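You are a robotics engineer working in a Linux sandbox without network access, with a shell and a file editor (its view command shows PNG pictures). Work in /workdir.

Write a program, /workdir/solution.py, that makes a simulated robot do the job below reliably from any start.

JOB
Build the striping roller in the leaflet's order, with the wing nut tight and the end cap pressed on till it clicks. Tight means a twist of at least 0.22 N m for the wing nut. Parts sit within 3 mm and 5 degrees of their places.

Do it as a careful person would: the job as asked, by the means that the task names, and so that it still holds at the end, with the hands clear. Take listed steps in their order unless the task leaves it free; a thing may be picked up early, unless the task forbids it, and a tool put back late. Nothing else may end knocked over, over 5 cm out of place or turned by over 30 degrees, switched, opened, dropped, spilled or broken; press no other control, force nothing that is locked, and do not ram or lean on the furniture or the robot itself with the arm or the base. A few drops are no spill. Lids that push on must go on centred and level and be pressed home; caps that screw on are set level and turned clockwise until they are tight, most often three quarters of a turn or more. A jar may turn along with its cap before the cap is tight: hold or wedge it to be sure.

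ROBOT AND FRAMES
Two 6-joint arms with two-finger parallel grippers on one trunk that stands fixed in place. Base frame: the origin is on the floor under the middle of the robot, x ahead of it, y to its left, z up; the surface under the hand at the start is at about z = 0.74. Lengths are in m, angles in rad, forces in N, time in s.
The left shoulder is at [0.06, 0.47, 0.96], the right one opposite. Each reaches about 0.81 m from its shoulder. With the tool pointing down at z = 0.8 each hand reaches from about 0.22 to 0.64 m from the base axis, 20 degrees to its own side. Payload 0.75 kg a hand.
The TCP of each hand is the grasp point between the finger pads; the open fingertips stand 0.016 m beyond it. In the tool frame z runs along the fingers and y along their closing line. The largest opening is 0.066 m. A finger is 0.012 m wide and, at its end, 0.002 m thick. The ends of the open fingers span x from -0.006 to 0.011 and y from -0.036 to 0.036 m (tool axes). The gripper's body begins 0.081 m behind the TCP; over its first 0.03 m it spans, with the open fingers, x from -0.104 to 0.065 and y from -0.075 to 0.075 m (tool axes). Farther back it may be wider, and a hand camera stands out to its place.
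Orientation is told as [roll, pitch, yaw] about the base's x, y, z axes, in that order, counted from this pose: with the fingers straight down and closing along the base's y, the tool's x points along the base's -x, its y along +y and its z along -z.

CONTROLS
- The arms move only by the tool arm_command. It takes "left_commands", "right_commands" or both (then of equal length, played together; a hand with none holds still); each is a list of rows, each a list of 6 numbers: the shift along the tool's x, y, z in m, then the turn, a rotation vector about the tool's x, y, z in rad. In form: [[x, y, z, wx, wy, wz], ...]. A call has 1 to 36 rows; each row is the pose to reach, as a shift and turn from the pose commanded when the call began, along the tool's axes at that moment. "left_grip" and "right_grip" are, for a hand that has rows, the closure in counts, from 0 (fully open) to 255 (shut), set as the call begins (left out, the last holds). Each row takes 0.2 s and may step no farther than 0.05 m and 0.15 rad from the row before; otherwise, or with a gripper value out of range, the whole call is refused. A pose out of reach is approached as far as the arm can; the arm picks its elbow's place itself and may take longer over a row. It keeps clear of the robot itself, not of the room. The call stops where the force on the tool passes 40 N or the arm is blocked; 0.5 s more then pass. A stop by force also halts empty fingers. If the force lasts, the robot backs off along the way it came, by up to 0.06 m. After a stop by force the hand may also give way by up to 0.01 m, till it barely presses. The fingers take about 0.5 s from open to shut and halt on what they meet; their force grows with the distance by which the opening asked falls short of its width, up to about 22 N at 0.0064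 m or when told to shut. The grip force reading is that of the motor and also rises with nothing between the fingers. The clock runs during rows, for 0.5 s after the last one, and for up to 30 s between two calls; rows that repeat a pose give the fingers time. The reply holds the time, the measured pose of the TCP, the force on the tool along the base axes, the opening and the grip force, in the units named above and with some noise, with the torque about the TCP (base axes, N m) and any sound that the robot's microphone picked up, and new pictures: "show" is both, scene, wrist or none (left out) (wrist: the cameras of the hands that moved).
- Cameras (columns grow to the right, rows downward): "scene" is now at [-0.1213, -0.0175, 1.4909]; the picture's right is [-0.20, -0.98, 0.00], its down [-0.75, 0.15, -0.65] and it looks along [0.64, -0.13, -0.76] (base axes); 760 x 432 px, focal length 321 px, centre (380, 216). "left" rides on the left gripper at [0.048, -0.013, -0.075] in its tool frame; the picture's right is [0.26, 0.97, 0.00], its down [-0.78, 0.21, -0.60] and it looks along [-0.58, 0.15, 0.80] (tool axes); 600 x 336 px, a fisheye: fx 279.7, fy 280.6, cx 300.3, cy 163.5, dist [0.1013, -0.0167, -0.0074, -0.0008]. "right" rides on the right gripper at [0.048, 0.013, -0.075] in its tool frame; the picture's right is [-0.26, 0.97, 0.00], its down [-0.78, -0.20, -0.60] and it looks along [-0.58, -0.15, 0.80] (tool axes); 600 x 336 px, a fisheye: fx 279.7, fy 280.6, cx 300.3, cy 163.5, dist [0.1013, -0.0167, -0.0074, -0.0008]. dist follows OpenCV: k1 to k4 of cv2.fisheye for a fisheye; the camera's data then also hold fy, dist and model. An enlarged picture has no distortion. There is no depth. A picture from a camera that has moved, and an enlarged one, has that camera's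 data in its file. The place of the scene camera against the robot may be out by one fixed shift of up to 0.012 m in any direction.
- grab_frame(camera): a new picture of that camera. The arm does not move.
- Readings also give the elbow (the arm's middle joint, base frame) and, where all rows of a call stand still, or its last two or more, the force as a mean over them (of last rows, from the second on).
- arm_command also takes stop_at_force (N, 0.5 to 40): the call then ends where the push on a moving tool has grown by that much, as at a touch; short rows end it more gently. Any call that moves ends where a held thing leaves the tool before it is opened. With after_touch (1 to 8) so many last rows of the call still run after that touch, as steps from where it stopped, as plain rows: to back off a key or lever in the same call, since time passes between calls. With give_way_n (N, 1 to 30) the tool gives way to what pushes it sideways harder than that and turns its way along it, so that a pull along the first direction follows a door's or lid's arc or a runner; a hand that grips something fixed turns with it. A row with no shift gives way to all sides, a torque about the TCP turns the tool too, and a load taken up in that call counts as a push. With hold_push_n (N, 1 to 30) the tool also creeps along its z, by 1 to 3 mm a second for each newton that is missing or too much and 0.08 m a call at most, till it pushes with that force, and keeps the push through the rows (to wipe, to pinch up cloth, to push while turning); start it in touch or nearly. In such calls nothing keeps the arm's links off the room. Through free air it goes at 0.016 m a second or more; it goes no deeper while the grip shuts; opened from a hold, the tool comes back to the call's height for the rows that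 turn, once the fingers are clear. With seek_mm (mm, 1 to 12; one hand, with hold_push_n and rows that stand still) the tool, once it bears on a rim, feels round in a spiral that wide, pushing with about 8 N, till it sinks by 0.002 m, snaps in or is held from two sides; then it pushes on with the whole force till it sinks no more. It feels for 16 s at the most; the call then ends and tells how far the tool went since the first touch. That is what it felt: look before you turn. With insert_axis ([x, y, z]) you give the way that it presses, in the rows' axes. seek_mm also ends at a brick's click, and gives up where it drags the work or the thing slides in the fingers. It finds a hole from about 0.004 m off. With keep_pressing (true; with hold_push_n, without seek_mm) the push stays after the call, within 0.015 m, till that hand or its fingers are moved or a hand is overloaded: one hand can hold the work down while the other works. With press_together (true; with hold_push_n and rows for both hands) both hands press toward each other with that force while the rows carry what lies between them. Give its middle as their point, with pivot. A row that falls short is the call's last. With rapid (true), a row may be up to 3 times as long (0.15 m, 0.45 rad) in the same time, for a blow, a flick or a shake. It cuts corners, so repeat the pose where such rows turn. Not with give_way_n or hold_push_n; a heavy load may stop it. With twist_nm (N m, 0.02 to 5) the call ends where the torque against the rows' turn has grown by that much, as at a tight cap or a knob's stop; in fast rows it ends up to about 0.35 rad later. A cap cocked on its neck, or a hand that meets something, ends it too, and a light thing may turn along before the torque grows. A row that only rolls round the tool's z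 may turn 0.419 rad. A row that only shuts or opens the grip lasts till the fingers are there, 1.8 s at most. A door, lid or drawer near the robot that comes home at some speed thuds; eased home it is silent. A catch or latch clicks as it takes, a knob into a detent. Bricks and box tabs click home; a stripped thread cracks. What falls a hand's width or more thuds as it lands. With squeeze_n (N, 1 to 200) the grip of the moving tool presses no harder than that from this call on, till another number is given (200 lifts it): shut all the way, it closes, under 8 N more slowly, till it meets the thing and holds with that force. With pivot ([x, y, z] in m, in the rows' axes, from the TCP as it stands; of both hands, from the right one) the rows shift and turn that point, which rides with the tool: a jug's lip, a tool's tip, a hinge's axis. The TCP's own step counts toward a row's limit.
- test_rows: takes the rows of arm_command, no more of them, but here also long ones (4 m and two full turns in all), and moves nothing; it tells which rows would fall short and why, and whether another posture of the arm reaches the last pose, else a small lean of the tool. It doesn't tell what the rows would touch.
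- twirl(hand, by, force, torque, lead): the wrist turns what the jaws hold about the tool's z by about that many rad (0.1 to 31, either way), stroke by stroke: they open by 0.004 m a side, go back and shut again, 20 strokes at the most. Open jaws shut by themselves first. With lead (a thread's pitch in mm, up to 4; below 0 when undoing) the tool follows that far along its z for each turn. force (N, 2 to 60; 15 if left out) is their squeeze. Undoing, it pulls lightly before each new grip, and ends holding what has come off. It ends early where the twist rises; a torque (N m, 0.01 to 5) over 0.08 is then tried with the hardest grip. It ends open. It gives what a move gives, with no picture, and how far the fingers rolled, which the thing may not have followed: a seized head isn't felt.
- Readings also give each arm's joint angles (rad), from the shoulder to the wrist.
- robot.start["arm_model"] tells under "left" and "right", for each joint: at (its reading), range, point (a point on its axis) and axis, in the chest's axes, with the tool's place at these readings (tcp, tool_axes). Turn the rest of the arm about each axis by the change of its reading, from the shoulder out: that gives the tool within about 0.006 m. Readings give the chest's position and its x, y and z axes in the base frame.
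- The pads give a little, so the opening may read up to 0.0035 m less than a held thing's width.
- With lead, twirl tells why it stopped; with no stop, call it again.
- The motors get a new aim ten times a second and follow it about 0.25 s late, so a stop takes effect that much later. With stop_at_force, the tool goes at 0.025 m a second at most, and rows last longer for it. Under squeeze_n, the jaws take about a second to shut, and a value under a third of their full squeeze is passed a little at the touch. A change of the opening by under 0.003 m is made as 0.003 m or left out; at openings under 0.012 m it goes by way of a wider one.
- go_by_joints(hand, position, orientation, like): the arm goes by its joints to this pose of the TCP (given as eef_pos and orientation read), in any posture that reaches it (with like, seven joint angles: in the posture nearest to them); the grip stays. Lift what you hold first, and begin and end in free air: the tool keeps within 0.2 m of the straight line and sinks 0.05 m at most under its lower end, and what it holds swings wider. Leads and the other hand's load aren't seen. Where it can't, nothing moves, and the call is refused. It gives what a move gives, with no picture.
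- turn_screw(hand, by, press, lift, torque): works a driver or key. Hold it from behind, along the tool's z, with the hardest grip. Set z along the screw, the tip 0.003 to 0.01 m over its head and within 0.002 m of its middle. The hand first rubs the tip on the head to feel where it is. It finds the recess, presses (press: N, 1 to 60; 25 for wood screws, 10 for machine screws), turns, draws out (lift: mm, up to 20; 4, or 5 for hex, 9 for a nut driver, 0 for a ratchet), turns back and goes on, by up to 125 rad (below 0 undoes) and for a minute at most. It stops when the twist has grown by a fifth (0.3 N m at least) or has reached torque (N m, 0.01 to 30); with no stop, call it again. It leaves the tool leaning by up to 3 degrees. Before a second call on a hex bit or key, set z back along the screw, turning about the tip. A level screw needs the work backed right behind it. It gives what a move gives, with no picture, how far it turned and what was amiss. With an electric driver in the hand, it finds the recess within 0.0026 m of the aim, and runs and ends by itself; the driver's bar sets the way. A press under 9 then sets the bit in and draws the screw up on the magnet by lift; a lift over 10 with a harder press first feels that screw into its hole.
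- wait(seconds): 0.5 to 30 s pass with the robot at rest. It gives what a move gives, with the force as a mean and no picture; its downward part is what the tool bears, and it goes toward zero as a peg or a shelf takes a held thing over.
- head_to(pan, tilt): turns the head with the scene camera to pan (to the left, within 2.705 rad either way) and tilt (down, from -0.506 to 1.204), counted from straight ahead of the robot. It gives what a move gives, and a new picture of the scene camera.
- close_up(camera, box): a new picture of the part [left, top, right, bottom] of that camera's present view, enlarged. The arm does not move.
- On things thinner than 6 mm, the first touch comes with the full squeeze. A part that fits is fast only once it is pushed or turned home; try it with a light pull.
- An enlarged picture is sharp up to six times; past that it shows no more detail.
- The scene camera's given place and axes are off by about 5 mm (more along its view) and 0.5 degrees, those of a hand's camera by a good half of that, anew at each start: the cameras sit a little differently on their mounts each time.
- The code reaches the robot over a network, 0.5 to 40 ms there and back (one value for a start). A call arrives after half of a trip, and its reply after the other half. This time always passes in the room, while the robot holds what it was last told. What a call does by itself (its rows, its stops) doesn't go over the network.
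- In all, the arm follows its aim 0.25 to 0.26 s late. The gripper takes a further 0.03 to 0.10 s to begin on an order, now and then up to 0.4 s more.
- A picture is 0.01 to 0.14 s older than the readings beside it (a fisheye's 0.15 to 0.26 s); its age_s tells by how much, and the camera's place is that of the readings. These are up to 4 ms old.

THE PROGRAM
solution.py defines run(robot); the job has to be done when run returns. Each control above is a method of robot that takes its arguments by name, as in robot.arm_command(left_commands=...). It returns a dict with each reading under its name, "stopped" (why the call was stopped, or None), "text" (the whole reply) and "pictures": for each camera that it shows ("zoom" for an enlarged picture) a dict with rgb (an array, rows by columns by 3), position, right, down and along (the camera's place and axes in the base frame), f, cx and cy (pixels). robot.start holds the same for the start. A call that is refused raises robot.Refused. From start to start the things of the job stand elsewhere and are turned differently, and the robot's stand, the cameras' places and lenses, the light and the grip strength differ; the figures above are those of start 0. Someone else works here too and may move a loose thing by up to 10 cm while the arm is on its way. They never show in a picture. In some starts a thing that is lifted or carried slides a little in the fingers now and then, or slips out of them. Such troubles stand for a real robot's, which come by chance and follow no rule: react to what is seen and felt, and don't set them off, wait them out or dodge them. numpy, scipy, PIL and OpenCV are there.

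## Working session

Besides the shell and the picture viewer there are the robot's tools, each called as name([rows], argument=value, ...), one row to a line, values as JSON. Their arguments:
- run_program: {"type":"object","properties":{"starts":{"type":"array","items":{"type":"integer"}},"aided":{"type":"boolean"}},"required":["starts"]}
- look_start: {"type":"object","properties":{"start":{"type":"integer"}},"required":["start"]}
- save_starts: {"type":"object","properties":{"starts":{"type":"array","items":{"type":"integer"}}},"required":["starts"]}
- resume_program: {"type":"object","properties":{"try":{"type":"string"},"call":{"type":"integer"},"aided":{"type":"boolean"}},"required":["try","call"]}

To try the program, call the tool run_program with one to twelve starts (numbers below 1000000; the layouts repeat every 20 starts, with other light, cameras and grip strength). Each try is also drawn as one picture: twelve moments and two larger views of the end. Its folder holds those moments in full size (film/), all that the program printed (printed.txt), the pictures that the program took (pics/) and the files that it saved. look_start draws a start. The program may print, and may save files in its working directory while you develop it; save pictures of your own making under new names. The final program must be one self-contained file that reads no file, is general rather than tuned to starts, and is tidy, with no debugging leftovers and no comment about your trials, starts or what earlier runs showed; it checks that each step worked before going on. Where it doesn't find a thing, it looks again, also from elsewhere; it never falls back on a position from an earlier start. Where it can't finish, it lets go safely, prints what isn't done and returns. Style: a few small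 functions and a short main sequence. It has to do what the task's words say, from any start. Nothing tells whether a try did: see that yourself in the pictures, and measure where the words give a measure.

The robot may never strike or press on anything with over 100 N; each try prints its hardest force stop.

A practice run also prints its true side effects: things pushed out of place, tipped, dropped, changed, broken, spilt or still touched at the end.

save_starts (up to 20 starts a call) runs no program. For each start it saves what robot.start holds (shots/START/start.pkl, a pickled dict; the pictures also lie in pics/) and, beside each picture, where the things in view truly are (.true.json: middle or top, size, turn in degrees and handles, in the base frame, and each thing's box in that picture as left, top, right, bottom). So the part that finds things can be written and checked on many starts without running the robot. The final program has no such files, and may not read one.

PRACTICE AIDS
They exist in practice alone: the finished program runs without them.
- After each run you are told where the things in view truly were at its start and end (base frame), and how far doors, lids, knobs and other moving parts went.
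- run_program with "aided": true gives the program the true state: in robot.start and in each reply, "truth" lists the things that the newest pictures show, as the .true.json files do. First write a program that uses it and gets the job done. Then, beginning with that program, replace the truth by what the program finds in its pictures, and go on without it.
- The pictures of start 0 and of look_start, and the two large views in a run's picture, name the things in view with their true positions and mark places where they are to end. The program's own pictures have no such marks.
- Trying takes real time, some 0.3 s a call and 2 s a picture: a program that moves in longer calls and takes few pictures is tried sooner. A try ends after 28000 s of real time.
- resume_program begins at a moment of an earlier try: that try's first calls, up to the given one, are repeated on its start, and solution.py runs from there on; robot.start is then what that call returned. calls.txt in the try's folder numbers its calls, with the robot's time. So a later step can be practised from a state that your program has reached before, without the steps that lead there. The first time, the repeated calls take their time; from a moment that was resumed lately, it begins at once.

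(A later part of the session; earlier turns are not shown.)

```bash
cd /workdir; cat src/a_shapes.py src/b_view.py
```

```text
"""Builds the striping roller: rings and spacers onto the axle, then the wing nut and the end cap.

The arms' readings are off by many millimetres, so the scene camera only tells roughly where things
lie. Every fine move goes by the hand cameras, which fit the outlines of parts, axle and fingers.
The right hand mounts all parts. The left hand passes on what lies too far away and watches the axle
from the side. Lengths are in metres and angles in degrees, unless a comment says otherwise.
"""
import re
from collections import namedtuple
from contextlib import suppress
from copy import copy
from itertools import product

import cv2
import numpy as np
from scipy.ndimage import gaussian_filter1d
from scipy.spatial import ConvexHull
from scipy.spatial.transform import Rotation

LEAFLET = ["end disc", "narrow ring", "short spacer", "narrow ring", "long spacer", "wide ring",
           "long spacer", "narrow ring", "short spacer", "narrow ring", "end disc", "wing nut", "end cap"]

BOARD_Z = 0.752  # top of the parts board
AXLE_HEIGHT = 0.175  # the axle's tip over the board
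AXLE_LENGTH = 0.163  # from its collar to its tip
HANDLE_HEIGHT = 0.075  # the handle's middle over the board
HANDLE_TO_AXLE = 0.125
PITCH = 0.00125
CAP_DEPTH = 0.007  # how far the end cap goes over the tip before it is pressed
TILT = 45  # the hands lean this far from upright, or they would not reach the axle
STEEP = 5  # their lean to turn the wing nut on the board, or to take what lies close to the trunk
REACH = {TILT: 0.73, STEEP: 0.575}  # from the shoulder
CARRY_Z = BOARD_Z + AXLE_HEIGHT + 0.045
UP = np.array([0.0, 0.0, 1.0])


class Hitch(Exception):
    """A step went wrong and may be tried again."""


class Stop(Hitch):
    """A move ended early."""


def unit(v):
    return v / np.linalg.norm(v, axis=-1, keepdims=True)


def turn(vector):
    return Rotation.from_rotvec(vector).as_matrix()


def rotvec(matrix):
    return Rotation.from_matrix(matrix).as_rotvec()


def wrap(angle):
    """The angle of a line, between -90 and 90 degrees."""
    return (angle + 90) % 180 - 90


def heading(v):
    return np.degrees(np.arctan2(v[1], v[0]))


def distance_to(points, a, b):
    """From the points to the line that runs from a to b."""
    share = np.clip((points - a) @ (b - a) / ((b - a) @ (b - a) + 1e-12), 0, 1)
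    return np.linalg.norm(points - a - share[..., None] * (b - a), axis=-1)


# ---------------------------------------------------------------------------------------- shapes
# A shape gives points and tangents of the edges that an eye sees. Shapes are drawn up in mm.

def segments(lines, count):
    lines = np.array(lines, float) / 1000
    share = (np.arange(count)[:, None] + 0.5) / count
    points = np.vstack([a + (b - a) * share for a, b in lines])
    return points, np.repeat(unit(lines[:, 1] - lines[:, 0]), count, axis=0)


class Wire:
    """Edges that do not depend on the point of view."""

    def __init__(self, points, tangents):
        self.points, self.tangents = points, tangents

    def edges(self, eye):
        return self.points, self.tangents


class Turned:
    """A round part: its side from z to z, and its front arcs and whole circles as (radius, z)."""

    def __init__(self, radius, side, arcs=(), circles=()):
        self.radius, self.side, self.arcs, self.circles = radius, side, arcs, circles

    def edges(self, eye):
        facing = np.arctan2(eye[1], eye[0])
        half = np.arccos(min(0.99, self.radius / 1000 / np.hypot(*eye[:2])))
        sides = [[(self.radius * np.cos(a), self.radius * np.sin(a), z) for z in self.side]
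                 for a in (facing - half, facing + half)]
        pieces = [segments(sides, int(8 + 0.6 * np.ptp(self.side)))]
        for span, curves in ((half, self.arcs), (np.pi, self.circles)):
            for r, z in curves:
                count = int(8 + 2.2 * span * r ** 0.75)
                a = facing + span * ((2 * np.arange(count) + 1) / count - 1)
                pieces.append((np.c_[r * np.cos(a), r * np.sin(a), np.full(count, z)] / 1000,
                               np.c_[-np.sin(a), np.cos(a), 0 * a]))
        return [np.vstack(column) for column in zip(*pieces)]


class WingNut(Turned):
    """A hub with two wings along x; hub, wings and axle hide each other."""
    WING = [(8.8, 9.6), (8.8, 2.2), (13.9, 3.3), (21, 11.2), (20, 17.3), (13.2, 17.3), (7.8, 10.3)]
    BOUNDS = ConvexHull(WING).equations

    def edges(self, eye):
        faces = [[(end * r, y, z) for r, z in pair]
                 for end in (-1, 1) for y in (-1.8, 1.8) for pair in zip(self.WING, self.WING[1:])]
        corners = [[(end * r, y, z) for y in (-1.8, 1.8)] for end in (-1, 1) for r, z in self.WING[3:6]]
        points, tangents = map(np.vstack, zip(super().edges(eye), segments(faces, 4), segments(corners, 2)))
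        rays = 1000 * points + unit(eye - points) * np.arange(0.8, 40)[:, None, None]
        x, y, z = np.abs(rays[..., 0]), np.abs(rays[..., 1]), rays[..., 2]
        hub = (np.hypot(x, y) < 8.6) & (z > 0.3) & (z < 10)
        axle = (np.hypot(x, y) < 4) & (z < 20)
        wings = (y < 1.75) & (np.dstack([x, z, np.ones_like(x)]) @ self.BOUNDS.T < -0.05).all(axis=2)
        seen = ~(hub | axle | wings).any(axis=0)
        return points[seen], tangents[seen]


def ring(radius, height, chamfer, hub=()):
    return Turned(radius, (chamfer, height - chamfer),
                  arcs=[(radius, height - chamfer), (radius, chamfer), (radius - chamfer, 0)],
                  circles=[(radius - chamfer, height), (4.4, height - 0.6), *((r, height) for r in hub)])


def rod(length, with_tip=True):
    """The top of the axle, with its origin at the tip."""
    tip = ([(4, -1.7), (4, -26)][:1 + (length > 0.026)], [(3, 0)]) if with_tip else ()
    return Turned(4, (-1000 * min(length, 0.06), -1.7), *tip)


# The ends of the open fingers in tool axes, from the middle between their lower corners.
FINGERS = Wire(*segments([[(x, side * (33 + y), z) for x, y, z in line] for side in (-1, 1) for line in (
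    [(0, 1.5, 0), (1, 8.5, -11)], [(0, 0, 0), (-9.7, 0, -0.2)], [(-9.7, 0, -0.2), (-15, 1.3, -13.8)])], 12))

# Colours are logarithms of red, green and blue against those of the board.
WHITE, HOLE, GREEN = (0.03, 0.13, 0.38), (-0.6, -0.5, -0.3), (-1.07, -0.61, -0.53)
Part = namedtuple("Part", "radius height grip colour shape")  # grip: where the fingertips go, over its foot
PARTS = {
    "end disc": Part(0.017, 0.008, 0.0015, WHITE, ring(17, 8, 0.7)),
    "narrow ring": Part(0.023, 0.011, 0.0015, (0.02, -0.02, -0.35), ring(23, 11, 1.5, hub=[11.4])),
    "wide ring": Part(0.023, 0.026, 0.008, (-0.65, -0.27, 0.19), ring(23, 26, 1.5, hub=[11.4])),
    "short spacer": Part(0.012, 0.009, 0.0015, (-1.03, -0.94, -0.74), ring(12, 9, 0.7)),
    "long spacer": Part(0.012, 0.016, 0.003, (-0.14, -0.61, -0.48), ring(12, 16, 0.7)),
    "wing nut": Part(0.009, 0.0104, 0.0015, (-0.44, -0.39, -0.21),
                     WingNut(9, (0.8, 9.6), [(9, 9.6), (9, 0.8)], [(8.3, 10.4), (5, 10.4)])),
    "end cap": Part(0.008, 0.0136, 0.0055, (0.01, -0.24, -0.47),
                    Turned(8, (0.5, 13.6), [(8, 13.6), (8, 8.7), (8, 0.4)])),
}


def span_of(name):
    return 0.021 if name == "wing nut" else PARTS[name].radius


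# -------------------------------------------------------------------------------------- pictures

Fit = namedtuple("Fit", "score at axes")  # score: about the share of the edges that were found
FREE, STIFF = 0.002, 0.04  # how firmly a fit keeps to the turn that it began with


def score_of(fit):
    return fit.score


class View:
    """An enlarged picture, in which shapes are fitted to edges."""

    def __init__(self, picture):
        self.eye = np.array(picture["position"])
        self.axes = np.array([picture["right"], picture["down"], picture["along"]])
        self.focal, self.centre = picture["f"], np.array([picture["cx"], picture["cy"]])
        self.sharp = np.log(picture["rgb"].astype(np.float32) + 30)
        self.smooth = cv2.GaussianBlur(self.sharp, (0, 0), 1.2)

    def pixel(self, points):
        d = (points - self.eye) @ self.axes.T
        return self.centre + self.focal * d[..., :2] / d[..., 2:]

    def shows(self, pixels):
        return ((pixels > 3) & (pixels < np.array(self.sharp.shape[1::-1]) - 4)).all(axis=-1)

    @staticmethod
    def sample(image, pixels):
        return cv2.remap(image, pixels.astype(np.float32), None, cv2.INTER_LINEAR, borderMode=cv2.BORDER_REPLICATE)

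    def without(self, backdrop):
        """This view with everything blurred that an earlier one from the same place has shown too."""
        grid = np.dstack(np.meshgrid(*map(np.arange, self.sharp.shape[1::-1])))
        far = self.eye + np.dstack([(grid - self.centre) / self.focal, np.ones(grid.shape[:2])]) @ self.axes
        before = backdrop.sample(backdrop.smooth, backdrop.pixel(far))
        before += np.median((self.smooth - before)[::8, ::8], axis=(0, 1))
        alike = np.clip(self.smooth, cv2.erode(before, np.ones((7, 7))), cv2.dilate(before, np.ones((7, 7))))
        new = np.clip(np.linalg.norm(self.smooth - alike, axis=2, keepdims=True) / 0.08 - 0.6, 0, 1)
        view = copy(self)
        view.smooth = new * self.smooth + (1 - new) * cv2.blur(before, (61, 61))
        return view

    def follow(self, backdrop, axle):
        """Moves the axle sideways to where its top looks as it did in an earlier view from the same place."""
        side = unit(np.cross(axle.axes[:, 2], axle.at - self.eye))
        across, down = np.arange(-70, 71) / 10000, np.linspace(0.005, 0.015, 40)
        strip = axle.at + across[:, None] * side - down[:, None, None] * axle.axes[:, 2]
        now, before = (view.sample(view.smooth, view.pixel(strip)).mean(axis=0) for view in (self, backdrop))
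        misfits = [np.var(now[i:i + 81] - before[30:111], axis=0).sum() for i in range(61)]
        alike = min(misfits) < 0.2 * np.var(before[30:111], axis=0).sum()
        return axle._replace(at=axle.at + alike * across[40 + np.argmin(misfits)] * side)

    def outline(self, shape, at, axes):
        """The shape's edge points as offsets from its origin and as pixels, and their normals."""
        points, tangents = shape.edges((self.eye - at) @ axes)
        offsets = points @ axes.T
        pixels = self.pixel(at + offsets)
        along = unit(self.pixel(at + offsets + 1e-4 * tangents @ axes.T) - pixels)
        return offsets, pixels, np.c_[-along[:, 1], along[:, 0]]

    def uncovered(self, shape, at, axes, inside):
        """The shape without the edges behind a body; inside tells it for points in the shape's axes."""
        eye = (self.eye - at) @ axes
        points, tangents = shape.edges(eye)
        seen = ~inside(points + unit(eye - points) * np.arange(0, 0.06, 0.001)[:, None, None]).any(axis=0)
        return Wire(points[seen], tangents[seen])

    def lattice(self, at, across, deep, layers=5):
        """Places around at: a millimetre apart across the line of sight, in a few layers along it."""
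        sight = at - self.eye
        side = unit(np.cross(sight, UP))
        steps = np.arange(-across, across + 1e-9, 0.001)
        a, b, d = (g.reshape(-1, 1) for g in np.meshgrid(steps, steps, np.linspace(-deep, deep, layers)))
        return self.eye + (sight + a * side + b * np.cross(unit(sight), side)) * (1 + d / np.linalg.norm(sight))

    def edge_maps(self, scale):
        """How near each pixel is to an edge, for each of twelve directions."""
        small = cv2.resize(self.smooth, None, fx=scale, fy=scale, interpolation=cv2.INTER_AREA)
        gx, gy = cv2.Sobel(small, -1, 1, 0) / 8, cv2.Sobel(small, -1, 0, 1) / 8
        power = np.array([((gx * np.cos(a) + gy * np.sin(a)) ** 2).sum(axis=2) for a in np.arange(12) * np.pi / 12])
        top = power.max(axis=0)
        edges = ((power > 0.88 * top) * top / (top + 0.035 ** 2)).astype(np.float32)
        maps = np.array([cv2.GaussianBlur(cv2.dilate(e, np.ones((3, 3))), (0, 0), 1.2) for e in edges])
        maps[:, [0, -1]] = maps[:, :, [0, -1]] = 0
        return maps

    def search(self, shape, places, turns, keep=6):
        """The best few of all these places and turns."""
        middle = places.mean(axis=0)
        scale = min(1, 2500 * np.linalg.norm(middle - self.eye) / self.focal)
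        maps = self.edge_maps(scale)
        seen = ((places - self.eye) @ self.axes.T).astype(np.float32)[:, None]
        centre = ((self.centre + 0.5) * scale).astype(np.float32)
        scores = []
        for axes in turns:
            offsets, _, normals = (column[::2] for column in self.outline(shape, middle, axes))
            direction = np.round(np.arctan2(normals[:, 1], normals[:, 0]) * 12 / np.pi).astype(int) % 12
            offsets = (offsets @ self.axes.T).astype(np.float32)
            zoom = np.float32(self.focal * scale) / (seen[..., 2] + offsets[:, 2])
            u, v = (np.clip((seen[..., i] + offsets[:, i]) * zoom + centre[i], 0, maps.shape[2 - i] - 1)
                    for i in (0, 1))
            scores.append(maps[direction, v.astype(np.int32), u.astype(np.int32)].mean(axis=1))
        best, which, fits = np.max(scores, axis=0), np.argmax(scores, axis=0), []
        for _ in range(keep):
            i = best.argmax()
            fits.append(Fit(best[i], places[i], turns[which[i]]))
            best[np.linalg.norm(places - places[i], axis=1) < 0.0032] = -1
        return fits

    def nearest_edges(self, pixels, normals, reach):
        """How far along each normal the likeliest edge lies, and its weight."""
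        steps = np.arange(-int(2.5 * reach) - 2, int(2.5 * reach) + 3)
        profile = self.sample(self.smooth, pixels[:, None] + normals[:, None] * steps[:, None])
        slope = np.linalg.norm(profile[:, 2:] - profile[:, :-2], axis=2) / 2
        before, here, after = slope[:, :-2], slope[:, 1:-1], slope[:, 2:]
        peak = (here > before) & (here >= after)
        offset = steps[2:-2] + peak * 0.5 * (before - after) / np.minimum(before + after - 2 * here, -1e-9)
        weight = peak * here ** 2 / (here ** 2 + 0.02 ** 2) * np.exp(-0.5 * (offset / reach) ** 2)
        return offset[np.arange(len(offset)), weight.argmax(axis=1)], weight.max(axis=1)

    def refine(self, shape, first, stiffness):
        """Pulls the shape onto the edges near it."""
        _, at, axes = first
        for reach in np.geomspace(0.001, 0.00012, 12):
            offsets, pixels, normals = self.outline(shape, at, axes)
            scale = self.focal / np.linalg.norm(at - self.eye)
            error, weight = self.nearest_edges(pixels, normals, max(reach * scale, 1))
            inside = self.shows(pixels)
            weight = weight * inside
            moves = [*np.eye(3), *(np.cross(axis, offsets) for axis in np.eye(3))]
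            slopes = np.array([((self.pixel(at + offsets + 1e-5 * m) - pixels) * normals).sum(axis=1) * 1e5
                               for m in moves])
            prior = (np.r_[[0.01] * 3, np.ones(3) * stiffness] * scale) ** 2
            back = prior * np.r_[first.at - at, rotvec(first.axes @ axes.T)]
            step = np.linalg.solve(slopes * weight @ slopes.T + np.diag(prior), slopes @ (weight * error) + back)
            at, axes = at + step[:3], turn(step[3:]) @ axes
        return Fit(weight.sum() / max(inside.sum(), 0.6 * len(weight)), at, axes)

    def best(self, shape, places, turns, stiffness=FREE):
        return max((self.refine(shape, fit, stiffness) for fit in self.search(shape, places, turns)), key=score_of)

    def locate(self, shape, at, axes, across, deep=None, leans=(0,), spins=(0,), stiffness=FREE):
        """The best fit within across and deep of this pose, leaning (in rad) and spun as listed."""
        ahead = unit((at - self.eye) * [1, 1, 0])
        turns = [turn(a * ahead + b * np.cross(ahead, UP)) @ axes @ turn(np.radians(spin) * UP)
                 for a in leans for b in leans for spin in spins]
        return self.best(shape, self.lattice(at, across, deep or across), turns, stiffness)

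    def coloured_as(self, part, fit):
        """Whether the fit's top is as warm or as cold in colour as the part, which tells parts of one width apart."""
        a, r = np.linspace(0, 2 * np.pi, 30), 0.75 * part.radius
        top = fit.at + np.c_[r * np.cos(a), r * np.sin(a), np.full(30, part.height)] @ fit.axes.T
        red, _, blue = np.median(self.sample(self.smooth, self.pixel(top)[None])[0], axis=0)
        return red - blue > 0.22 if part.colour[0] > part.colour[2] else red - blue < 0.4

    def onto_thread(self, fit):
        """Moves a rod's tip to the distance and height at which the thread's ripple shows."""
        eye = (self.eye - fit.at) @ fit.axes
        around = np.arctan2(eye[1], eye[0]) + np.linspace(-0.7, 0.7, 7)[:, None]
        z = np.arange(-0.07, 0.04, 0.0002)
        front = np.stack(np.broadcast_arrays(0.004 * np.cos(around), 0.004 * np.sin(around), z), axis=-1)
        shade = self.sample(self.sharp, self.pixel(fit.at + front @ fit.axes.T)).mean(axis=(0, 2))
        scales = np.arange(0.8, 1.25, 0.005)
        waves = (shade - gaussian_filter1d(shade, 4)) * np.exp(2j * np.pi * z * scales[:, None] / PITCH)
        best = np.abs(waves.sum(axis=1)).argmax()
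        ripple = np.abs(gaussian_filter1d(waves[best], 6))
        length = int(122 / scales[best])
        window = np.r_[-np.ones(40), np.ones(length), -np.ones(40)]
        match = np.correlate(ripple / (ripple + 0.3 * ripple.max() + 1e-9) - 0.3, window, "valid") / len(window)
        tip = fit.at + (z[match.argmax() + 40 + length] + 0.0017) * fit.axes[:, 2]
        return Fit(match.max(), self.eye + (tip - self.eye) * scales[best], fit.axes)

    def locate_axle(self, at, axes, within, leans, bare):
        """The axle's tip, and whether its thread was seen."""
        shape, ahead = rod(bare), unit((at - self.eye) * [1, 1, 0])
        fits = self.search(shape, self.lattice(at, within, within, 9), [turn(a * ahead) @ axes for a in leans])
        thread = max(map(self.onto_thread, fits), key=score_of)
        if thread.score < 0.26:
            return max((self.refine(shape, fit, STIFF) for fit in fits), key=score_of), False
        turns = [turn(a * ahead) @ thread.axes for a in (-0.02, 0, 0.02)]
        return self.best(shape, self.lattice(thread.at, 0.002, 0.001), turns, STIFF), True
```

```bash
cd /workdir; cat src/c_scene.py; cat dev/trace.py; cat /tmp/exp_cap.py; cat /tmp/var.py
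```

```text
# ------------------------------------------------------------------------------ the scene camera

CELL = 0.002  # size of a pixel in the plan of the table
PLAN = np.dstack(np.meshgrid(np.arange(0.05, 0.95, CELL), np.arange(-0.6, 0.6, CELL), indexing="ij"))
TINT = np.float32([[0.33, 0.33, 0.33], [2.0, -2.0, 0], [0, 1.6, -1.6]]).T  # makes hue count more than shade
HEAD_POSES = [(0.0, 0.8), (0.0, 1.05), (0.35, 0.85), (-0.35, 0.85)]  # pan and tilt in rad
Thing = namedtuple("Thing", "name at radius height score")


def plan_of(view):
    """The picture laid onto the board's plane, the colours of its ground, and where the board is."""
    pixels = view.pixel(np.dstack([PLAN, np.full(PLAN.shape[:2], BOARD_Z)]))
    plan, shown = view.sample(view.sharp, pixels), view.shows(pixels)
    ground = cv2.medianBlur(np.uint8(100 * (plan - 3.3)), 51) / np.float32(100) + np.float32(3.305)
    wood = cv2.blur((2 * ground[..., 0] - ground[..., 2]) * shown, (61, 61))
    seed = np.unravel_index(wood.argmax(), wood.shape)
    alike = np.uint8(shown & (np.linalg.norm((ground - ground[seed]) @ TINT, axis=2) < 0.33))
    regions = cv2.connectedComponents(cv2.erode(alike, np.ones((7, 7))))[1]
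    board = cv2.fillConvexPoly(0 * alike, cv2.convexHull(cv2.findNonZero(np.uint8(regions == regions[seed]))), 1)
    return np.where(shown[..., None], plan, ground) @ TINT, ground @ TINT, board > 0


def slant_at(view, at):
    """How far the plan shifts a point here for each metre of its height."""
    return (at[:2] - view.eye[:2]) / (view.eye[2] - BOARD_Z)


def sprite(strokes):
    """A small plan painted with round strokes (from, to, radius, colour), and the area that counts."""
    half = int(max(np.abs([a, b]).max() + radius for a, b, radius, _ in strokes) / CELL) + 4
    grid = np.dstack(np.mgrid[-half:half + 1, -half:half + 1]) * CELL
    image, area = np.zeros((*grid.shape[:2], 3)), np.zeros(grid.shape[:2])
    for a, b, radius, colour in strokes:
        depth = radius - distance_to(grid, a, b)
        image += np.clip(0.5 + depth / CELL, 0, 1)[..., None] * (colour @ TINT - image)
        area = np.maximum(area, depth > -0.007)
    return cv2.GaussianBlur(np.float32(image), (0, 0), 0.6), np.float32(area)


def best_match(plan, cell, sprites):
    """How well (0 to 1), where near this cell and by which sprite the plan is matched best."""
    found = []
    for index, (image, area) in enumerate(sprites):
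        size = len(image) + 20
        patch = cv2.getRectSubPix(plan, (size, size), (float(cell[1]), float(cell[0])))
        overlap, own = cv2.matchTemplate(patch, image, cv2.TM_CCORR), (image ** 2).sum()
        there = cv2.matchTemplate((patch ** 2).sum(axis=2), area, cv2.TM_CCORR)
        gain = np.clip(overlap / own, 0.7, 1.4)
        _, score, _, (j, i) = cv2.minMaxLoc(2 * gain * overlap / (there + gain ** 2 * own))
        found.append((score, PLAN[tuple(cell)] + CELL * np.array([i - 10, j - 10]), index))
    return max(found, key=lambda match: match[0])


def part_sprites(name, slant):
    """How the part may look in the plan, about its middle."""
    part = PARTS[name]
    top = part.height / 2 * slant
    colour, shine = np.array(part.colour), 0.25 * (name == "wing nut")
    strokes = [(-top, top, part.radius, colour - 0.25), (top, top, part.radius, colour + shine)]
    if name.endswith("ring"):
        strokes.append((top, top, 0.0114, WHITE))
    if name != "end cap":
        strokes.append((top, top, 0.0042, HOLE))
    if name != "wing nut":
        return [sprite(strokes)]
    wings = [0.017 * np.array([np.cos(a), np.sin(a)]) for a in np.radians(np.arange(0, 180, 20))]
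    return [sprite([(top - w, top + w, 0.004, colour)] + strokes) for w in wings]


def find_parts(view, frame, names):
    """What may be loose parts on the board. A place can have several names; all but the best count less."""
    plan, ground, board = plan_of(view)
    plan -= ground
    for piece in frame:
        shade = piece.at[:2], piece.at[:2] + piece.height * slant_at(view, piece.at)
        board &= distance_to(PLAN, *shade) > piece.radius + 0.012
    unusual = cv2.GaussianBlur(np.linalg.norm(plan, axis=2), (0, 0), 5)
    things = []
    for cell in np.argwhere(board & (unusual > 0.08) & (unusual == cv2.dilate(unusual, np.ones((7, 7))))):
        slant = slant_at(view, PLAN[tuple(cell)])
        for name in sorted(set(names)):
            part = PARTS[name]
            score, at, _ = best_match(plan, cell, part_sprites(name, slant))
            things.append(Thing(name, np.r_[at - part.height / 2 * slant, BOARD_Z], part.radius, part.height, score))
    rivals = [max(other.score for other in things if overlap(thing, other)) for thing in things]
    things = [thing._replace(score=thing.score - 0.2 * (thing.score < best)) for thing, best in zip(things, rivals)]
    return [thing for thing in things if thing.score > 0.2]


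def overlap(one, other):
    return np.linalg.norm(one.at - other.at) < max(one.radius, other.radius) + 0.012


def find_frame(view):
    """The frame as a row of upright pieces, the axle first; empty if it is not seen."""
    plan, _, board = plan_of(view)
    plan -= np.median(plan[board], axis=0)
    near = cv2.dilate(np.uint8(board), np.ones((41, 41)))
    green = cv2.GaussianBlur(np.exp(-((plan - GREEN @ TINT) ** 2).sum(axis=2) / 0.2), (0, 0), 12) * near
    ways = [np.array([np.cos(a), np.sin(a)]) for a in np.radians(np.arange(0, 180, 5))]
    score, at, way = best_match(plan, np.unravel_index(green.argmax(), green.shape),
                                [sprite([(-0.05 * w, 0.05 * w, 0.016, GREEN)]) for w in ways])
    handle = np.r_[at - HANDLE_HEIGHT * slant_at(view, at), BOARD_Z + AXLE_HEIGHT]
    around = np.array([(x, y, 0) for x in range(-20, 21) for y in range(-20, 21)]) / 1000
    ends = np.vstack([handle + np.r_[side * HANDLE_TO_AXLE * ways[way], 0] + around for side in (-1, 1)])
    axle = view.search(Turned(4, (-1000 * AXLE_LENGTH, 0)), ends, [np.eye(3)], keep=1)[0]
    if score < 0.4 or axle.score < 0.4:
        return []
    foot, toward = axle.at - AXLE_HEIGHT * UP, unit(handle - axle.at)
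    return [Thing("axle", foot, 0.025, AXLE_HEIGHT, axle.score)] + [
        Thing("handle", foot + d * toward, 0.03, HANDLE_HEIGHT + 0.02, score) for d in np.arange(0.03, 0.19, 0.025)]




# ======================= development overlay (not part of the final program)
import pickle, functools, time, builtins, traceback
np.set_printoptions(precision=4, suppress=True, linewidth=200)
LIMIT = [2600]
OUT = open('log.txt', 'w'); FITS = []; RB = []
def say(*a): builtins.print(*a, file=OUT, flush=True)
NM = {'narrow ring': 'narrow foam ring', 'wide ring': 'wide foam ring'}
class Log:
    def __init__(s, robot):
        s.r = robot; s.start = robot.start; s.Refused = robot.Refused; s.log = []; s.last = dict(robot.start)
    def __getattr__(s, n):
        def f(**k):
            if s.last['clock'] > LIMIT[0]: raise TimeoutError('overlay limit')
            r = getattr(s.r, n)(**k)
            q = {a: b for a, b in r.items() if a != 'pictures'}
            q['pictures'] = {c: {a: b for a, b in p.items() if a != 'rgb'} for c, p in r.get('pictures', {}).items()}
            s.log.append((n, k, q, None)); s.last.update(r)
            if n in ('arm_command', 'go_by_joints'):
                t = [l for l in r['text'].split('\n') if not l.startswith(('left_', 'right_', 'chest', 'head', 'clock', 'stops so far')) and 'joints allow' not in l]
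                if t or r['stopped']: say('   >>', len(s.log), r['stopped'], t, r['right_contact_force'], r['right_wrist_torque'])
            return r
        return f
def tr(name, near=None):
    T = [t for t in RB[0].last.get('truth', []) if t['name'] == NM.get(name, name)]
    if not T: return ''
    t = min(T, key=lambda t: np.linalg.norm(np.array(t['centre']) - (near if near is not None else [0.605, -0.039, 0.95]))); return t['centre'], t['tilt'], t['yaw']
def mm(v): return np.round(np.array(v) * 1000, 1).tolist()
def stamp(): return '#%d t%.0f' % (len(RB[0].log), RB[0].last['clock'])
def traced(name, show, owner=None):
    f = getattr(owner, name) if owner else globals()[name]
    def g(*a, **k):
        n = len(FITS)
        try: r = f(*a, **k)
        except Hitch as h:
            say(' ', stamp(), name, 'HITCH', h.args[0], 'fits', n, [round(float(x[2][0]), 2) for x in FITS[n:]][-6:]); raise
        say(' ', stamp(), name, 'f%d' % n, [round(float(x[2][0]), 2) for x in FITS[n:]][:8] if name not in ('pick', 'mount', 'thread') else '', *show(r, *a, **k)); return r
    setattr(owner, name, g) if owner else globals().__setitem__(name, g)
_init, _best = View.__init__, View.best
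def init(s, p): _init(s, p); s.n = len(RB[0].log)
def best(s, shape, *a, **k):
    f = _best(s, shape, *a, **k); FITS.append((s.n, shape.edges((s.eye - f.at) @ f.axes)[0], tuple(f))); return f
View.__init__, View.best = init, best
_refine = View.refine
def refine(s, shape, first, stiffness):
    f = _refine(s, shape, first, stiffness)
    if np.ndim(stiffness): FITS.append((s.n, shape.edges((s.eye - f.at) @ f.axes)[0], tuple(f)))
    return f
View.refine = refine
def B(h): o = h.outward(h.at); return np.array([o, np.cross(UP, o), UP])
traced('find_fingers', lambda r, h: (h.side, mm(h.corner)), Hand)
traced('find_axle', lambda r, h, g, s: (h.side, mm(h.axle.at - g), h.axle.axes[:, 2]))
traced('choose', lambda r, b, n, f: (n, r[1].side, r[0].at[:2], round(r[0].score, 2), 'room', mm(room(r[1], r[0].at, r[3], r[2])), 'tilt', r[2], len(r[3]) - len(b.frame)))
traced('free_spot', lambda r, b, o, *a: (r[:2], [mm(room(h, r, o)) for h in b.hands]))
traced('first_look', lambda r, h, t, tilt: (mm(r.at - t.at), r.axes[:, 2]))
traced('check_load', lambda r, h, n: (h.width, mm(B(h) @ (h.tip - h.held.at)), tr(n, h.at)))
traced('pick', lambda r, h, t, *a: ([round(float(x[2][0]), 2) for x in FITS[-7:]],))
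traced('put', lambda r, h, at, *a: (mm(h.at - at - 0.07 * UP),))
traced('axle_in', lambda r, v, a, *b: (mm(r.at - a.at),))
traced('gauge', lambda r, b, n, bd: ('e', mm(B(b.right)[:2] @ r[0]), 'gap', mm(r[1]), 'lean', np.round(np.degrees(B(b.right)[:2] @ r[2]), 1).tolist(), tr(n)))
traced('depth_on_axle', lambda r, b, n: (r and mm(r), mm(b.bare), tr(n)))
traced('start_nut', lambda r, h: (RB[0].last['right_contact_force'],))
traced('grip_again', lambda r, h, n, d: (h.width, RB[0].last['right_contact_force']))
traced('see_nut', lambda r, h, at, w: (mm(B(h) @ (r[0] - at)), 'tip', mm(B(h) @ (h.tip - r[0])), 'wings %.0f' % r[1], 'gap', mm(r[2]), tr('wing nut')))
traced('sweep', lambda r, h, t, a, b, *c, **k: ('%.0f -> %.0f' % (a, b), h.width, RB[0].last['right_contact_force'], RB[0].last['right_wrist_torque']))
traced('push', lambda r, h, q, f, **k: (np.round(f), h.at, h.width, RB[0].last['right_contact_force']), Arm)
traced('stroke', lambda r, h, t, y, s: (s, r))
traced('press', lambda r, h: (h.clicked, tr('end cap')))
traced('recover', lambda r, h: (h.side,))
BENCH = []
def state(b):
    return {h.side: {k: v for k, v in h.__dict__.items() if k not in ('robot', 'camera', 'linkage')} for h in b.hands}, {k: v for k, v in b.__dict__.items() if k not in ('robot', 'left', 'right', 'hands')}
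def plain(x):
    if isinstance(x, Fit): return ('Fit', *x)
    if isinstance(x, Thing): return ('Thing', *x)
    if isinstance(x, dict): return {k: plain(v) for k, v in x.items()}
    if isinstance(x, (list, tuple)): return type(x)(plain(v) for v in x)
    return x
POINTS = {}
def checkpoint(label, b):
    POINTS[len(RB[0].log)] = label, pickle.dumps(plain(state(b))); say('POINT', label, stamp())
_mount, _tighten = mount, tighten
def mount(b, name): checkpoint(name, b); _mount(b, name)
def tighten(b): checkpoint('tighten', b); _tighten(b)
_run = run
def run(robot):
    rb = Log(robot); RB.append(rb)
    try: globals().get('main', _run)(rb)
    except Exception: say(traceback.format_exc()); builtins.print(traceback.format_exc()[-600:])
    finally:
        st = {a: b for a, b in rb.start.items() if a != 'pictures'}
        st['cameras'] = {c: {a: (b.shape if a == 'rgb' else b) for a, b in p.items()} for c, p in rb.start['pictures'].items()}
        pickle.dump((st, rb.log), open('log.pkl', 'wb')); pickle.dump(FITS, open('fits.pkl', 'wb')); pickle.dump(POINTS, open('points.pkl', 'wb'))

_press = press
DONE = set()
def press(hand):
    if VAR % 2 == 0 and 'press' not in DONE:
        DONE.add('press'); say('VARIANT weak press'); hand.nudge(-0.004 * hand.axle.axes[:, 2], step=0.004); return
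    _press(hand)
    hand.view(hand.axle.at, 0.03); say('   after press', tr('end cap'))
def main(rb):
    global VAR
    if rb.start['clock'] > 100: return swing43(rb)
    VAR = int(round(rb.start['right_eef_pos'][0] * 1e4))
    say('VARIANT', VAR % 2)
    b = Bench(rb); prepare(b); b.bare = 0.0166; mount(b, 'end cap')
    for h in b.hands: h.park()
ROWS = [[0.0014946696651479123, 0.0016505713797646798, 0.0009998825834669081, 0.00013639330783602634, 0.009944706784130381, -0.002541714455134452], [0.013284999757235901, 0.0019972925466431512, 0.016747139946461882, -0.030912498536770854, 0.037522596229642616, -0.03656848575503298], [0.013360166022117492, 0.001829409637648643, 0.016703607947803296, -0.059873420674682196, 0.03917827447625938, -0.0713883085575381], [0.013445444370183234, 0.0016617434610298905, 0.016661210816305085, -0.08883580327635177, 0.040835469377720285, -0.1062032446521319], [0.013542463554365926, 0.0014951788590537255, 0.016619430755786795, -0.117800475223962, 0.042495092059795826, -0.1410122026672724], [0.013653791904284986, 0.0013307895035553248, 0.016577424534959348, -0.14676850338781305, 0.044158486029732186, -0.17581403777541016], [0.013783719555830418, 0.001169976580208042, 0.016533781896078306, -0.1757412932299622, 0.045827844260322326, -0.21060744694509162], [0.013940195680751385, 0.0010148105246872124, 0.01648593369959146, -0.20472085054887929, 0.0475072817874785, -0.24539070927749454], [0.01414109038860366, 0.0008691268303418091, 0.016428249644241034, -0.23371065215602105, 0.04920635235542448, -0.2801608686743989], [0.014451472401151506, 0.0007449356070796881, 0.016340766492589823, -0.26272075044011234, 0.050961102319488506, -0.31490905474187997], [0.014451472401151506, 0.0007449356070796881, 0.016340766492589823, -0.26272075044011234, 0.050961102319488506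, -0.31490905474187997]]
def swing43(rb):
    def look(n):
        for cam in ('left', 'right'):
            r = rb.close_up(camera=cam, box=[200, 100, 400, 300] if cam == 'left' else [200, 60, 440, 300]); say(n, cam, tr('wing nut'), [(t['centre'], t['tilt']) for t in r['truth'] if 'frame' in t['name']], rb.last['right_eef_pos'], rb.last['right_contact_force'])
    look('before')
    rb.arm_command(right_commands=ROWS); look('swung')
    rb.arm_command(right_commands=[[0] * 6] * 4, right_grip=0); look('open')

_press, _gauge, _grip = press, gauge, Arm.grip
DONE = set()
def press(hand):
    if VAR % 4 == 0 and 'press' not in DONE:
        DONE.add('press'); say('VARIANT weak press'); hand.nudge(-0.004 * hand.axle.axes[:, 2], step=0.004); return
    _press(hand)
def gauge(bench, name, backdrop):
    r = _gauge(bench, name, backdrop)
    k = len(bench.todo)
    if k == [1, 2, 3, 7, 0, 0][VAR // 4 % 6] and k not in DONE and r[1] < 0.006 and not bench.right.threaded:
        DONE.add(k); say('VARIANT forced hitch'); raise Hitch('VARIANT forced hitch')
    return r
_start_nut = start_nut
def start_nut(hand):
    def grip(s, c):
        s.view(s.held.at, 0.03); say('   SWUNG', tr('wing nut'), np.degrees(s.q)); _grip(s, c)
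    Arm.grip = grip
    try: _start_nut(hand)
    finally: Arm.grip = _grip
def main(rb):
    global VAR
    VAR = int(round(rb.start['right_eef_pos'][0] * 1e4))
    say('VARIANT', VAR % 4, VAR // 4 % 6); _run(rb)
```

```bash
cd /workdir; for r in runs/045_start*; do echo == $r; awk '/POINT wing nut/,/POINT tighten/' $r/log.txt | grep -E "put|check_load|SWUNG|start_nut|depth_on" | cut -c1-200; awk '/POINT tighten/,/POINT end cap/' $r/log.txt | grep -E "see_nut" | sed -n '1p' | cut -c1-200;  awk '/POINT tighten/,/POINT end cap/' $r/log.txt | grep -E "stroke" | tail -3 | cut -c1-200; done
```

```text
== runs/045_start63
  #996 t1225 check_load f290 [0.61] 0.017 [-0.3, -4.4, 1.7] ([0.487, 0.127, 0.813], 8, -136.0)
  #1007 t1246 put f291 [] [7.3, 0.8, 3.4]
  #1022 t1270 check_load f295 [0.73] 0.0167 [0.9, 0.6, 0.7] ([0.372, 0.007, 0.809], 0, 68.0)
  #1026 t1276 check_load f296 [0.72] 0.0167 [0.3, 0.7, 1.1] ([0.607, -0.035, 0.967], 1, 52.0)
   SWUNG ([0.606, -0.04, 0.924], 1, 74.0) [ 33.4521  53.5055  39.0718  22.16    52.8224 -41.4821]
  #1063 t1314 start_nut f310 [] [13.0, 9.9, -0.7]
  #1066 t1317 depth_on_axle f310 [] 21.0 27.0 ([0.605, -0.04, 0.916], 0, 74.0)
  #1072 t1326 see_nut f310 [0.35, 0.44, 0.74, 0.66] [0.3, -0.2, 1.2] tip [0.5, 4.0, 24.0] wings 40 gap 7.0 ([0.605, -0.04, 0.916], 0, 74.0)
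  #1261 t1705 stroke f542 [] True (np.float64(-38.0), np.float64(0.15312695045766783))
  #1273 t1727 stroke f546 [] True (np.float64(-38.0), np.float64(0.18928802694046173))
  #1281 t1742 stroke f550 [] True (np.float64(-24.0), np.float64(0.4512617638835691))
== runs/045_start64
  #1170 t1424 check_load f337 [0.58, 0.62] 0.0168 [-1.5, -4.2, 1.9] ([0.486, 0.126, 0.812], 7, -136.0)
  #1181 t1445 put f339 [] [5.9, -2.5, 1.6]
  #1196 t1468 check_load f343 [0.72] 0.0164 [0.2, 0.4, 0.9] ([0.372, 0.005, 0.811], 1, 71.0)
  #1200 t1474 check_load f344 [0.71] 0.0164 [-0.4, 0.3, 1.3] ([0.605, -0.039, 0.965], 3, 56.0)
   SWUNG ([0.605, -0.04, 0.926], 2, 75.0) [ 36.061   50.98    43.781   14.3974  47.5142 -32.7159]
  #1256 t1536 start_nut f370 [] [12.0, 9.1, -1.0]
  #1259 t1539 depth_on_axle f370 [] 20.8 27.0 ([0.605, -0.039, 0.916], 0, 75.0)
  #1264 t1547 see_nut f370 [0.4, 0.51, 0.78, 0.6] [0.0, 1.9, -0.9] tip [-0.7, 1.6, 25.8] wings 41 gap 7.1 ([0.605, -0.039, 0.916], 0, 75.0)
  #1474 t1925 stroke f650 [] True (np.float64(-38.0), np.float64(0.16851686097610333))
  #1488 t1947 stroke f658 [] True (np.float64(-38.0), np.float64(0.1739151973119808))
  #1500 t1964 stroke f674 [] True (np.float64(-17.0), np.float64(0.3817187845859477))
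== runs/045_start65
  #886 t1100 check_load f279 [0.54, 0.61] 0.0171 [-1.7, -4.3, 1.2] ([0.487, 0.126, 0.813], 9, -136.0)
  #897 t1122 put f281 [] [5.7, -0.6, 4.2]
  #912 t1146 check_load f285 [0.66] 0.0161 [0.0, 0.4, 0.4] ([0.381, 0.011, 0.812], 1, 75.0)
  #915 t1151 check_load f286 [0.64] 0.0161 [-1.0, 0.2, 0.5] ([0.607, -0.036, 0.966], 1, 57.0)
   SWUNG ([0.605, -0.04, 0.916], 1, 60.0) [ 32.7223  49.5239  48.4051  26.5296  44.9611 -37.8725]
  #943 t1182 start_nut f300 [] [6.9, 4.8, -1.9]
  #946 t1184 depth_on_axle f300 [] 21.9 27.0 ([0.605, -0.04, 0.916], 0, 60.0)
  #951 t1192 see_nut f300 [0.3, 0.77, 0.77, 0.62] [-1.0, 0.5, 1.6] tip [1.0, -0.3, 24.5] wings 22 gap 7.1 ([0.605, -0.04, 0.916], 0, 60.0)
  #1106 t1554 stroke f472 [] True (np.float64(-38.0), np.float64(0.1511388955791694))
  #1118 t1577 stroke f476 [] True (np.float64(-38.0), np.float64(0.1301261331506537))
  #1130 t1600 stroke f480 [] True (np.float64(-38.0), np.float64(0.3414777678543766))
== runs/045_start66
  #1053 t1277 check_load f317 [0.68] 0.0172 [-1.0, -4.9, 3.2] ([0.489, 0.127, 0.811], 2, -135.0)
  #1064 t1298 put f318 [] [3.1, -3.4, 1.7]
  #1079 t1321 check_load f322 [0.69] 0.0164 [0.6, -0.0, 1.0] ([0.381, -0.004, 0.811], 0, 65.0)
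  #1082 t1326 check_load f323 [0.72] 0.0164 [-0.1, 0.1, 1.1] ([0.612, -0.034, 0.964], 0, 51.0)
   SWUNG ([0.605, -0.04, 0.916], 1, 54.0) [ 29.9959  50.0899  48.3738  38.601   46.6393 -50.0765]
  #1104 t1350 start_nut f334 [] [8.7, 6.0, -1.5]
  #1107 t1353 depth_on_axle f334 [] 20.6 27.0 ([0.605, -0.04, 0.916], 0, 54.0)
  #1111 t1360 see_nut f334 [0.46, 0.37, 0.82, 0.64] [-0.1, -1.1, 1.6] tip [0.5, -1.0, 25.2] wings 13 gap 7.1 ([0.605, -0.04, 0.916], 0, 54.0)
  #1290 t1727 stroke f555 [] True (np.float64(-38.0), np.float64(0.15850949773190826))
  #1302 t1748 stroke f559 [] True (np.float64(-38.0), np.float64(0.13109111246259122))
  #1314 t1770 stroke f563 [] True (np.float64(-38.0), np.float64(0.3573410378275411))
== runs/045_start67
  #1037 t1267 check_load f310 [0.61] 0.017 [0.0, -4.1, 0.1] ([0.488, 0.126, 0.811], 8, -135.0)
  #1048 t1288 put f311 [] [5.8, -3.3, 4.1]
  #1063 t1311 check_load f315 [0.68] 0.0166 [-0.5, -0.2, 2.0] ([0.388, 0.007, 0.812], 1, 65.0)
  #1066 t1316 check_load f316 [0.72] 0.0166 [-0.8, 0.4, 2.0] ([0.607, -0.035, 0.966], 1, 49.0)
   SWUNG ([0.605, -0.039, 0.923], 1, 80.0) [ 31.0506  51.9784  43.2004  33.5875  51.1348 -50.4203]
  #1116 t1362 start_nut f336 [] [10.0, 6.9, -1.1]
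  #1119 t1365 depth_on_axle f336 [] 21.0 27.0 ([0.604, -0.039, 0.916], 0, 80.0)
  #1123 t1372 see_nut f336 [0.32, 0.5, 0.73, 0.65] [-0.1, 0.3, 1.5] tip [-0.7, -1.7, 24.9] wings 40 gap 7.1 ([0.604, -0.039, 0.916], 0, 80.0)
  #1269 t1697 stroke f512 [] True (np.float64(-38.0), np.float64(0.20100359215516214))
  #1281 t1718 stroke f516 [] True (np.float64(-38.0), np.float64(0.19999512491469706))
  #1289 t1734 stroke f520 [] True (np.float64(-24.0), np.float64(0.4010846194228172))
== runs/045_start68
  #962 t1206 check_load f302 [0.62] 0.0168 [0.4, -4.1, 0.9] ([0.486, 0.128, 0.812], 7, -135.0)
  #973 t1226 put f303 [] [4.3, -1.4, 2.2]
  #990 t1257 check_load f308 [0.69] 0.0168 [0.4, 0.2, 1.3] ([0.38, 0.002, 0.811], 1, 62.0)
  #993 t1262 check_load f309 [0.71] 0.0168 [0.3, 0.6, 1.4] ([0.616, -0.039, 0.963], 2, 42.0)
   SWUNG ([0.606, -0.04, 0.916], 1, 45.0) [ 28.8312  53.7936  39.4354  36.7268  55.7144 -51.7954]
  #1021 t1294 start_nut f320 [] [0.1, -0.8, -3.2]
  #1024 t1297 depth_on_axle f320 [] 20.8 27.0 ([0.605, -0.04, 0.916], 0, 45.0)
  #1029 t1304 see_nut f320 [0.42, 0.41, 0.75, 0.69] [0.7, -4.3, 2.1] tip [-0.1, 6.7, 24.0] wings 8 gap 6.9 ([0.605, -0.04, 0.916], 0, 45.0)
  #1206 t1676 stroke f534 [] True (np.float64(-38.0), np.float64(0.2049783508280025))
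  #1218 t1698 stroke f538 [] True (np.float64(-38.0), np.float64(0.1500940200894554))
  #1230 t1719 stroke f542 [] True (np.float64(-38.0), np.float64(0.3107735921760053))
== runs/045_start69
  #921 t1112 check_load f283 [0.6] 0.0167 [-0.2, -5.4, 2.0] ([0.488, 0.126, 0.812], 4, -135.0)
  #933 t1134 put f284 [] [5.0, -1.2, 2.4]
  #948 t1158 check_load f288 [0.72] 0.0163 [-0.2, 0.2, 1.2] ([0.384, 0.009, 0.811], 0, 68.0)
  #951 t1163 check_load f289 [0.69] 0.0163 [-0.8, 0.4, 1.2] ([0.609, -0.036, 0.965], 1, 49.0)
   SWUNG ([0.605, -0.04, 0.916], 1, 69.0) [ 30.4015  51.7334  44.0682  34.4926  50.2293 -47.0971]
  #968 t1182 start_nut f300 [] [7.4, 4.8, -2.7]
  #971 t1185 depth_on_axle f300 [] 20.8 27.0 ([0.605, -0.04, 0.916], 0, 69.0)
  #975 t1192 see_nut f300 [0.34, 0.76, 0.75, 0.6] [-0.5, -1.8, 1.8] tip [1.0, -0.3, 23.8] wings 30 gap 7.2 ([0.605, -0.04, 0.916], 0, 69.0)
  #1116 t1518 stroke f468 [] True (np.float64(-38.0), np.float64(0.12414206440285865))
  #1128 t1541 stroke f472 [] True (np.float64(-38.0), np.float64(0.1456389571735534))
  #1138 t1560 stroke f476 [] True (np.float64(-31.0), np.float64(0.40017262397901127))
== runs/045_start70
  #1060 t1252 check_load f353 [0.65] 0.0172 [-0.2, -4.7, 1.6] ([0.489, 0.126, 0.812], 4, -135.0)
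  #1071 t1272 put f354 [] [5.2, -2.7, 3.9]
  #1088 t1302 check_load f359 [0.69] 0.0168 [0.1, 0.5, 0.4] ([0.369, 0.01, 0.812], 2, 64.0)
  #1091 t1307 check_load f360 [0.7] 0.0168 [-0.3, 0.7, 0.6] ([0.608, -0.037, 0.966], 1, 46.0)
   SWUNG ([0.605, -0.041, 0.916], 1, 48.0) [ 30.6288  53.0335  42.079   34.5013  52.0331 -53.2278]
  #1124 t1344 start_nut f377 [] [8.1, 7.6, -2.1]
  #1127 t1346 depth_on_axle f377 [] 20.7 27.0 ([0.605, -0.04, 0.916], 0, 48.0)
  #1131 t1353 see_nut f377 [0.43, 0.39, 0.68, 0.59] [-1.0, -0.5, 2.5] tip [1.5, 1.8, 24.8] wings 11 gap 7.4 ([0.605, -0.04, 0.916], 0, 48.0)
  #1295 t1676 stroke f637 [] True (np.float64(-38.0), np.float64(0.17759990642613335))
  #1307 t1698 stroke f641 [] True (np.float64(-38.0), np.float64(0.19885663206012463))
  #1319 t1720 stroke f645 [] True (np.float64(-38.0), np.float64(0.30526345958419787))
== runs/045_start71
  #870 t1092 check_load f269 [0.57, 0.62] 0.0166 [-1.1, -5.1, 1.2] ([0.487, 0.128, 0.814], 7, -136.0)
  #881 t1113 put f271 [] [5.3, -2.6, 1.4]
  #897 t1138 check_load f275 [0.67] 0.0159 [0.7, 0.4, 1.4] ([0.384, 0.007, 0.81], 1, 76.0)
  #900 t1143 check_load f276 [0.68] 0.0159 [-0.2, 0.3, 1.9] ([0.609, -0.039, 0.967], 0, 58.0)
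   SWUNG ([0.603, -0.04, 0.923], 0, 76.0) [ 33.3509  48.0098  49.8858  23.7909  43.1916 -35.0077]
  #947 t1196 start_nut f293 [] [12.0, 9.6, -1.2]
  #950 t1199 depth_on_axle f293 [] 21.8 27.0 ([0.604, -0.039, 0.916], 0, 78.0)
  #955 t1207 see_nut f293 [0.46, 0.52, 0.78, 0.63] [-0.5, -1.0, 0.9] tip [0.9, 2.5, 27.0] wings 40 gap 7.1 ([0.604, -0.039, 0.916], 0, 78.0)
  #1139 t1628 stroke f501 [] True (np.float64(-38.0), np.float64(0.1419429137735071))
  #1151 t1650 stroke f505 [] True (np.float64(-38.0), np.float64(0.19127155120541076))
  #1159 t1667 stroke f509 [] True (np.float64(-24.0), np.float64(0.45235835762312293))
== runs/045_start72
  #869 t1103 check_load f267 [0.62] 0.0169 [-1.2, -4.1, 1.5] ([0.487, 0.126, 0.813], 10, -136.0)
  #880 t1122 put f268 [] [5.9, -1.8, 4.6]
  #896 t1147 check_load f272 [0.7] 0.0167 [0.1, 0.1, 1.8] ([0.359, 0.016, 0.811], 1, 64.0)
  #900 t1152 check_load f273 [0.53, 0.72] 0.0164 [-0.2, 0.6, 2.0] ([0.605, -0.036, 0.967], 1, 50.0)
   SWUNG ([0.606, -0.04, 0.916], 1, 61.0) [ 32.0422  53.817   40.0094  28.8772  53.0097 -44.5188]
  #931 t1190 start_nut f288 [] [10.9, 7.9, -1.5]
  #934 t1193 depth_on_axle f288 [] 21.4 27.0 ([0.605, -0.04, 0.916], 0, 61.0)
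  #940 t1203 see_nut f288 [0.5, 0.8, 0.81, 0.62] [0.9, -0.1, 0.9] tip [-0.7, -0.1, 22.9] wings 23 gap 7.1 ([0.605, -0.04, 0.916], 0, 61.0)
  #1101 t1573 stroke f472 [] True (np.float64(-38.0), np.float64(0.12036544922391773))
  #1113 t1596 stroke f476 [] True (np.float64(-38.0), np.float64(0.07208138744280693))
  #1125 t1618 stroke f480 [] True (np.float64(-38.0), np.float64(0.30309598829196377))
== runs/045_start73
  #789 t1006 check_load f251 [0.65] 0.0165 [-1.1, -5.5, 3.6] ([0.489, 0.127, 0.807], 4, -145.0)
  #801 t1026 put f252 [] [3.6, -0.7, -2.0]
  #816 t1050 check_load f256 [0.69] 0.0157 [3.8, 0.4, 1.4] ([0.367, -0.003, 0.81], 0, 34.0)
  #819 t1055 check_load f257 [0.66] 0.0157 [3.6, 0.1, 1.4] ([0.609, -0.037, 0.964], 0, 14.0)
   SWUNG ([0.604, -0.041, 0.917], 1, 50.0) [ 29.5303  54.7296  38.286   37.7024  55.7012 -53.2851]
  #850 t1090 start_nut f268 [] [-3.8, -3.2, -2.1]
  #853 t1094 depth_on_axle f268 [] 20.1 27.0 ([0.604, -0.039, 0.916], 0, 50.0)
  #857 t1100 see_nut f268 [0.49, 0.37, 0.72, 0.66] [-1.6, -0.4, 2.9] tip [1.8, -0.1, 22.3] wings 10 gap 7.2 ([0.604, -0.039, 0.916], 0, 50.0)
  #1000 t1413 stroke f442 [] True (np.float64(-38.0), np.float64(0.1740276258434548))
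  #1012 t1434 stroke f446 [] True (np.float64(-38.0), np.float64(0.14865817859187588))
  #1024 t1456 stroke f450 [] True (np.float64(-38.0), np.float64(0.30951920760422386))
== runs/045_start74
  #798 t987 check_load f276 [0.61] 0.0169 [-0.8, -5.0, 4.0] ([0.49, 0.127, 0.811], 2, -135.0)
  #809 t1007 put f277 [] [3.9, 1.7, 1.9]
  #824 t1031 check_load f281 [0.74] 0.0168 [0.1, 0.1, -0.1] ([0.367, 0.008, 0.812], 1, 54.0)
  #827 t1036 check_load f282 [0.69] 0.0168 [-0.5, -0.0, 0.0] ([0.606, -0.037, 0.964], 1, 34.0)
   SWUNG ([0.602, -0.038, 0.918], 1, 68.0) [ 29.4365  53.3195  41.733   39.8231  53.9826 -60.7908]
  #861 t1075 start_nut f299 [] [10.1, 8.5, -0.5]
  #864 t1078 depth_on_axle f299 [] 20.7 27.0 ([0.604, -0.038, 0.916], 0, 56.0)
  #868 t1085 see_nut f299 [0.42, 0.4, 0.72, 0.53] [0.2, 0.0, 1.4] tip [-0.2, 0.7, 26.2] wings 18 gap 7.0 ([0.604, -0.038, 0.916], 0, 56.0)
  #1031 t1428 stroke f541 [] True (np.float64(-38.0), np.float64(0.14896808341839368))
  #1043 t1450 stroke f545 [] True (np.float64(-38.0), np.float64(0.18815448049328334))
  #1055 t1472 stroke f549 [] True (np.float64(-38.0), np.float64(0.45903676783491293))
```

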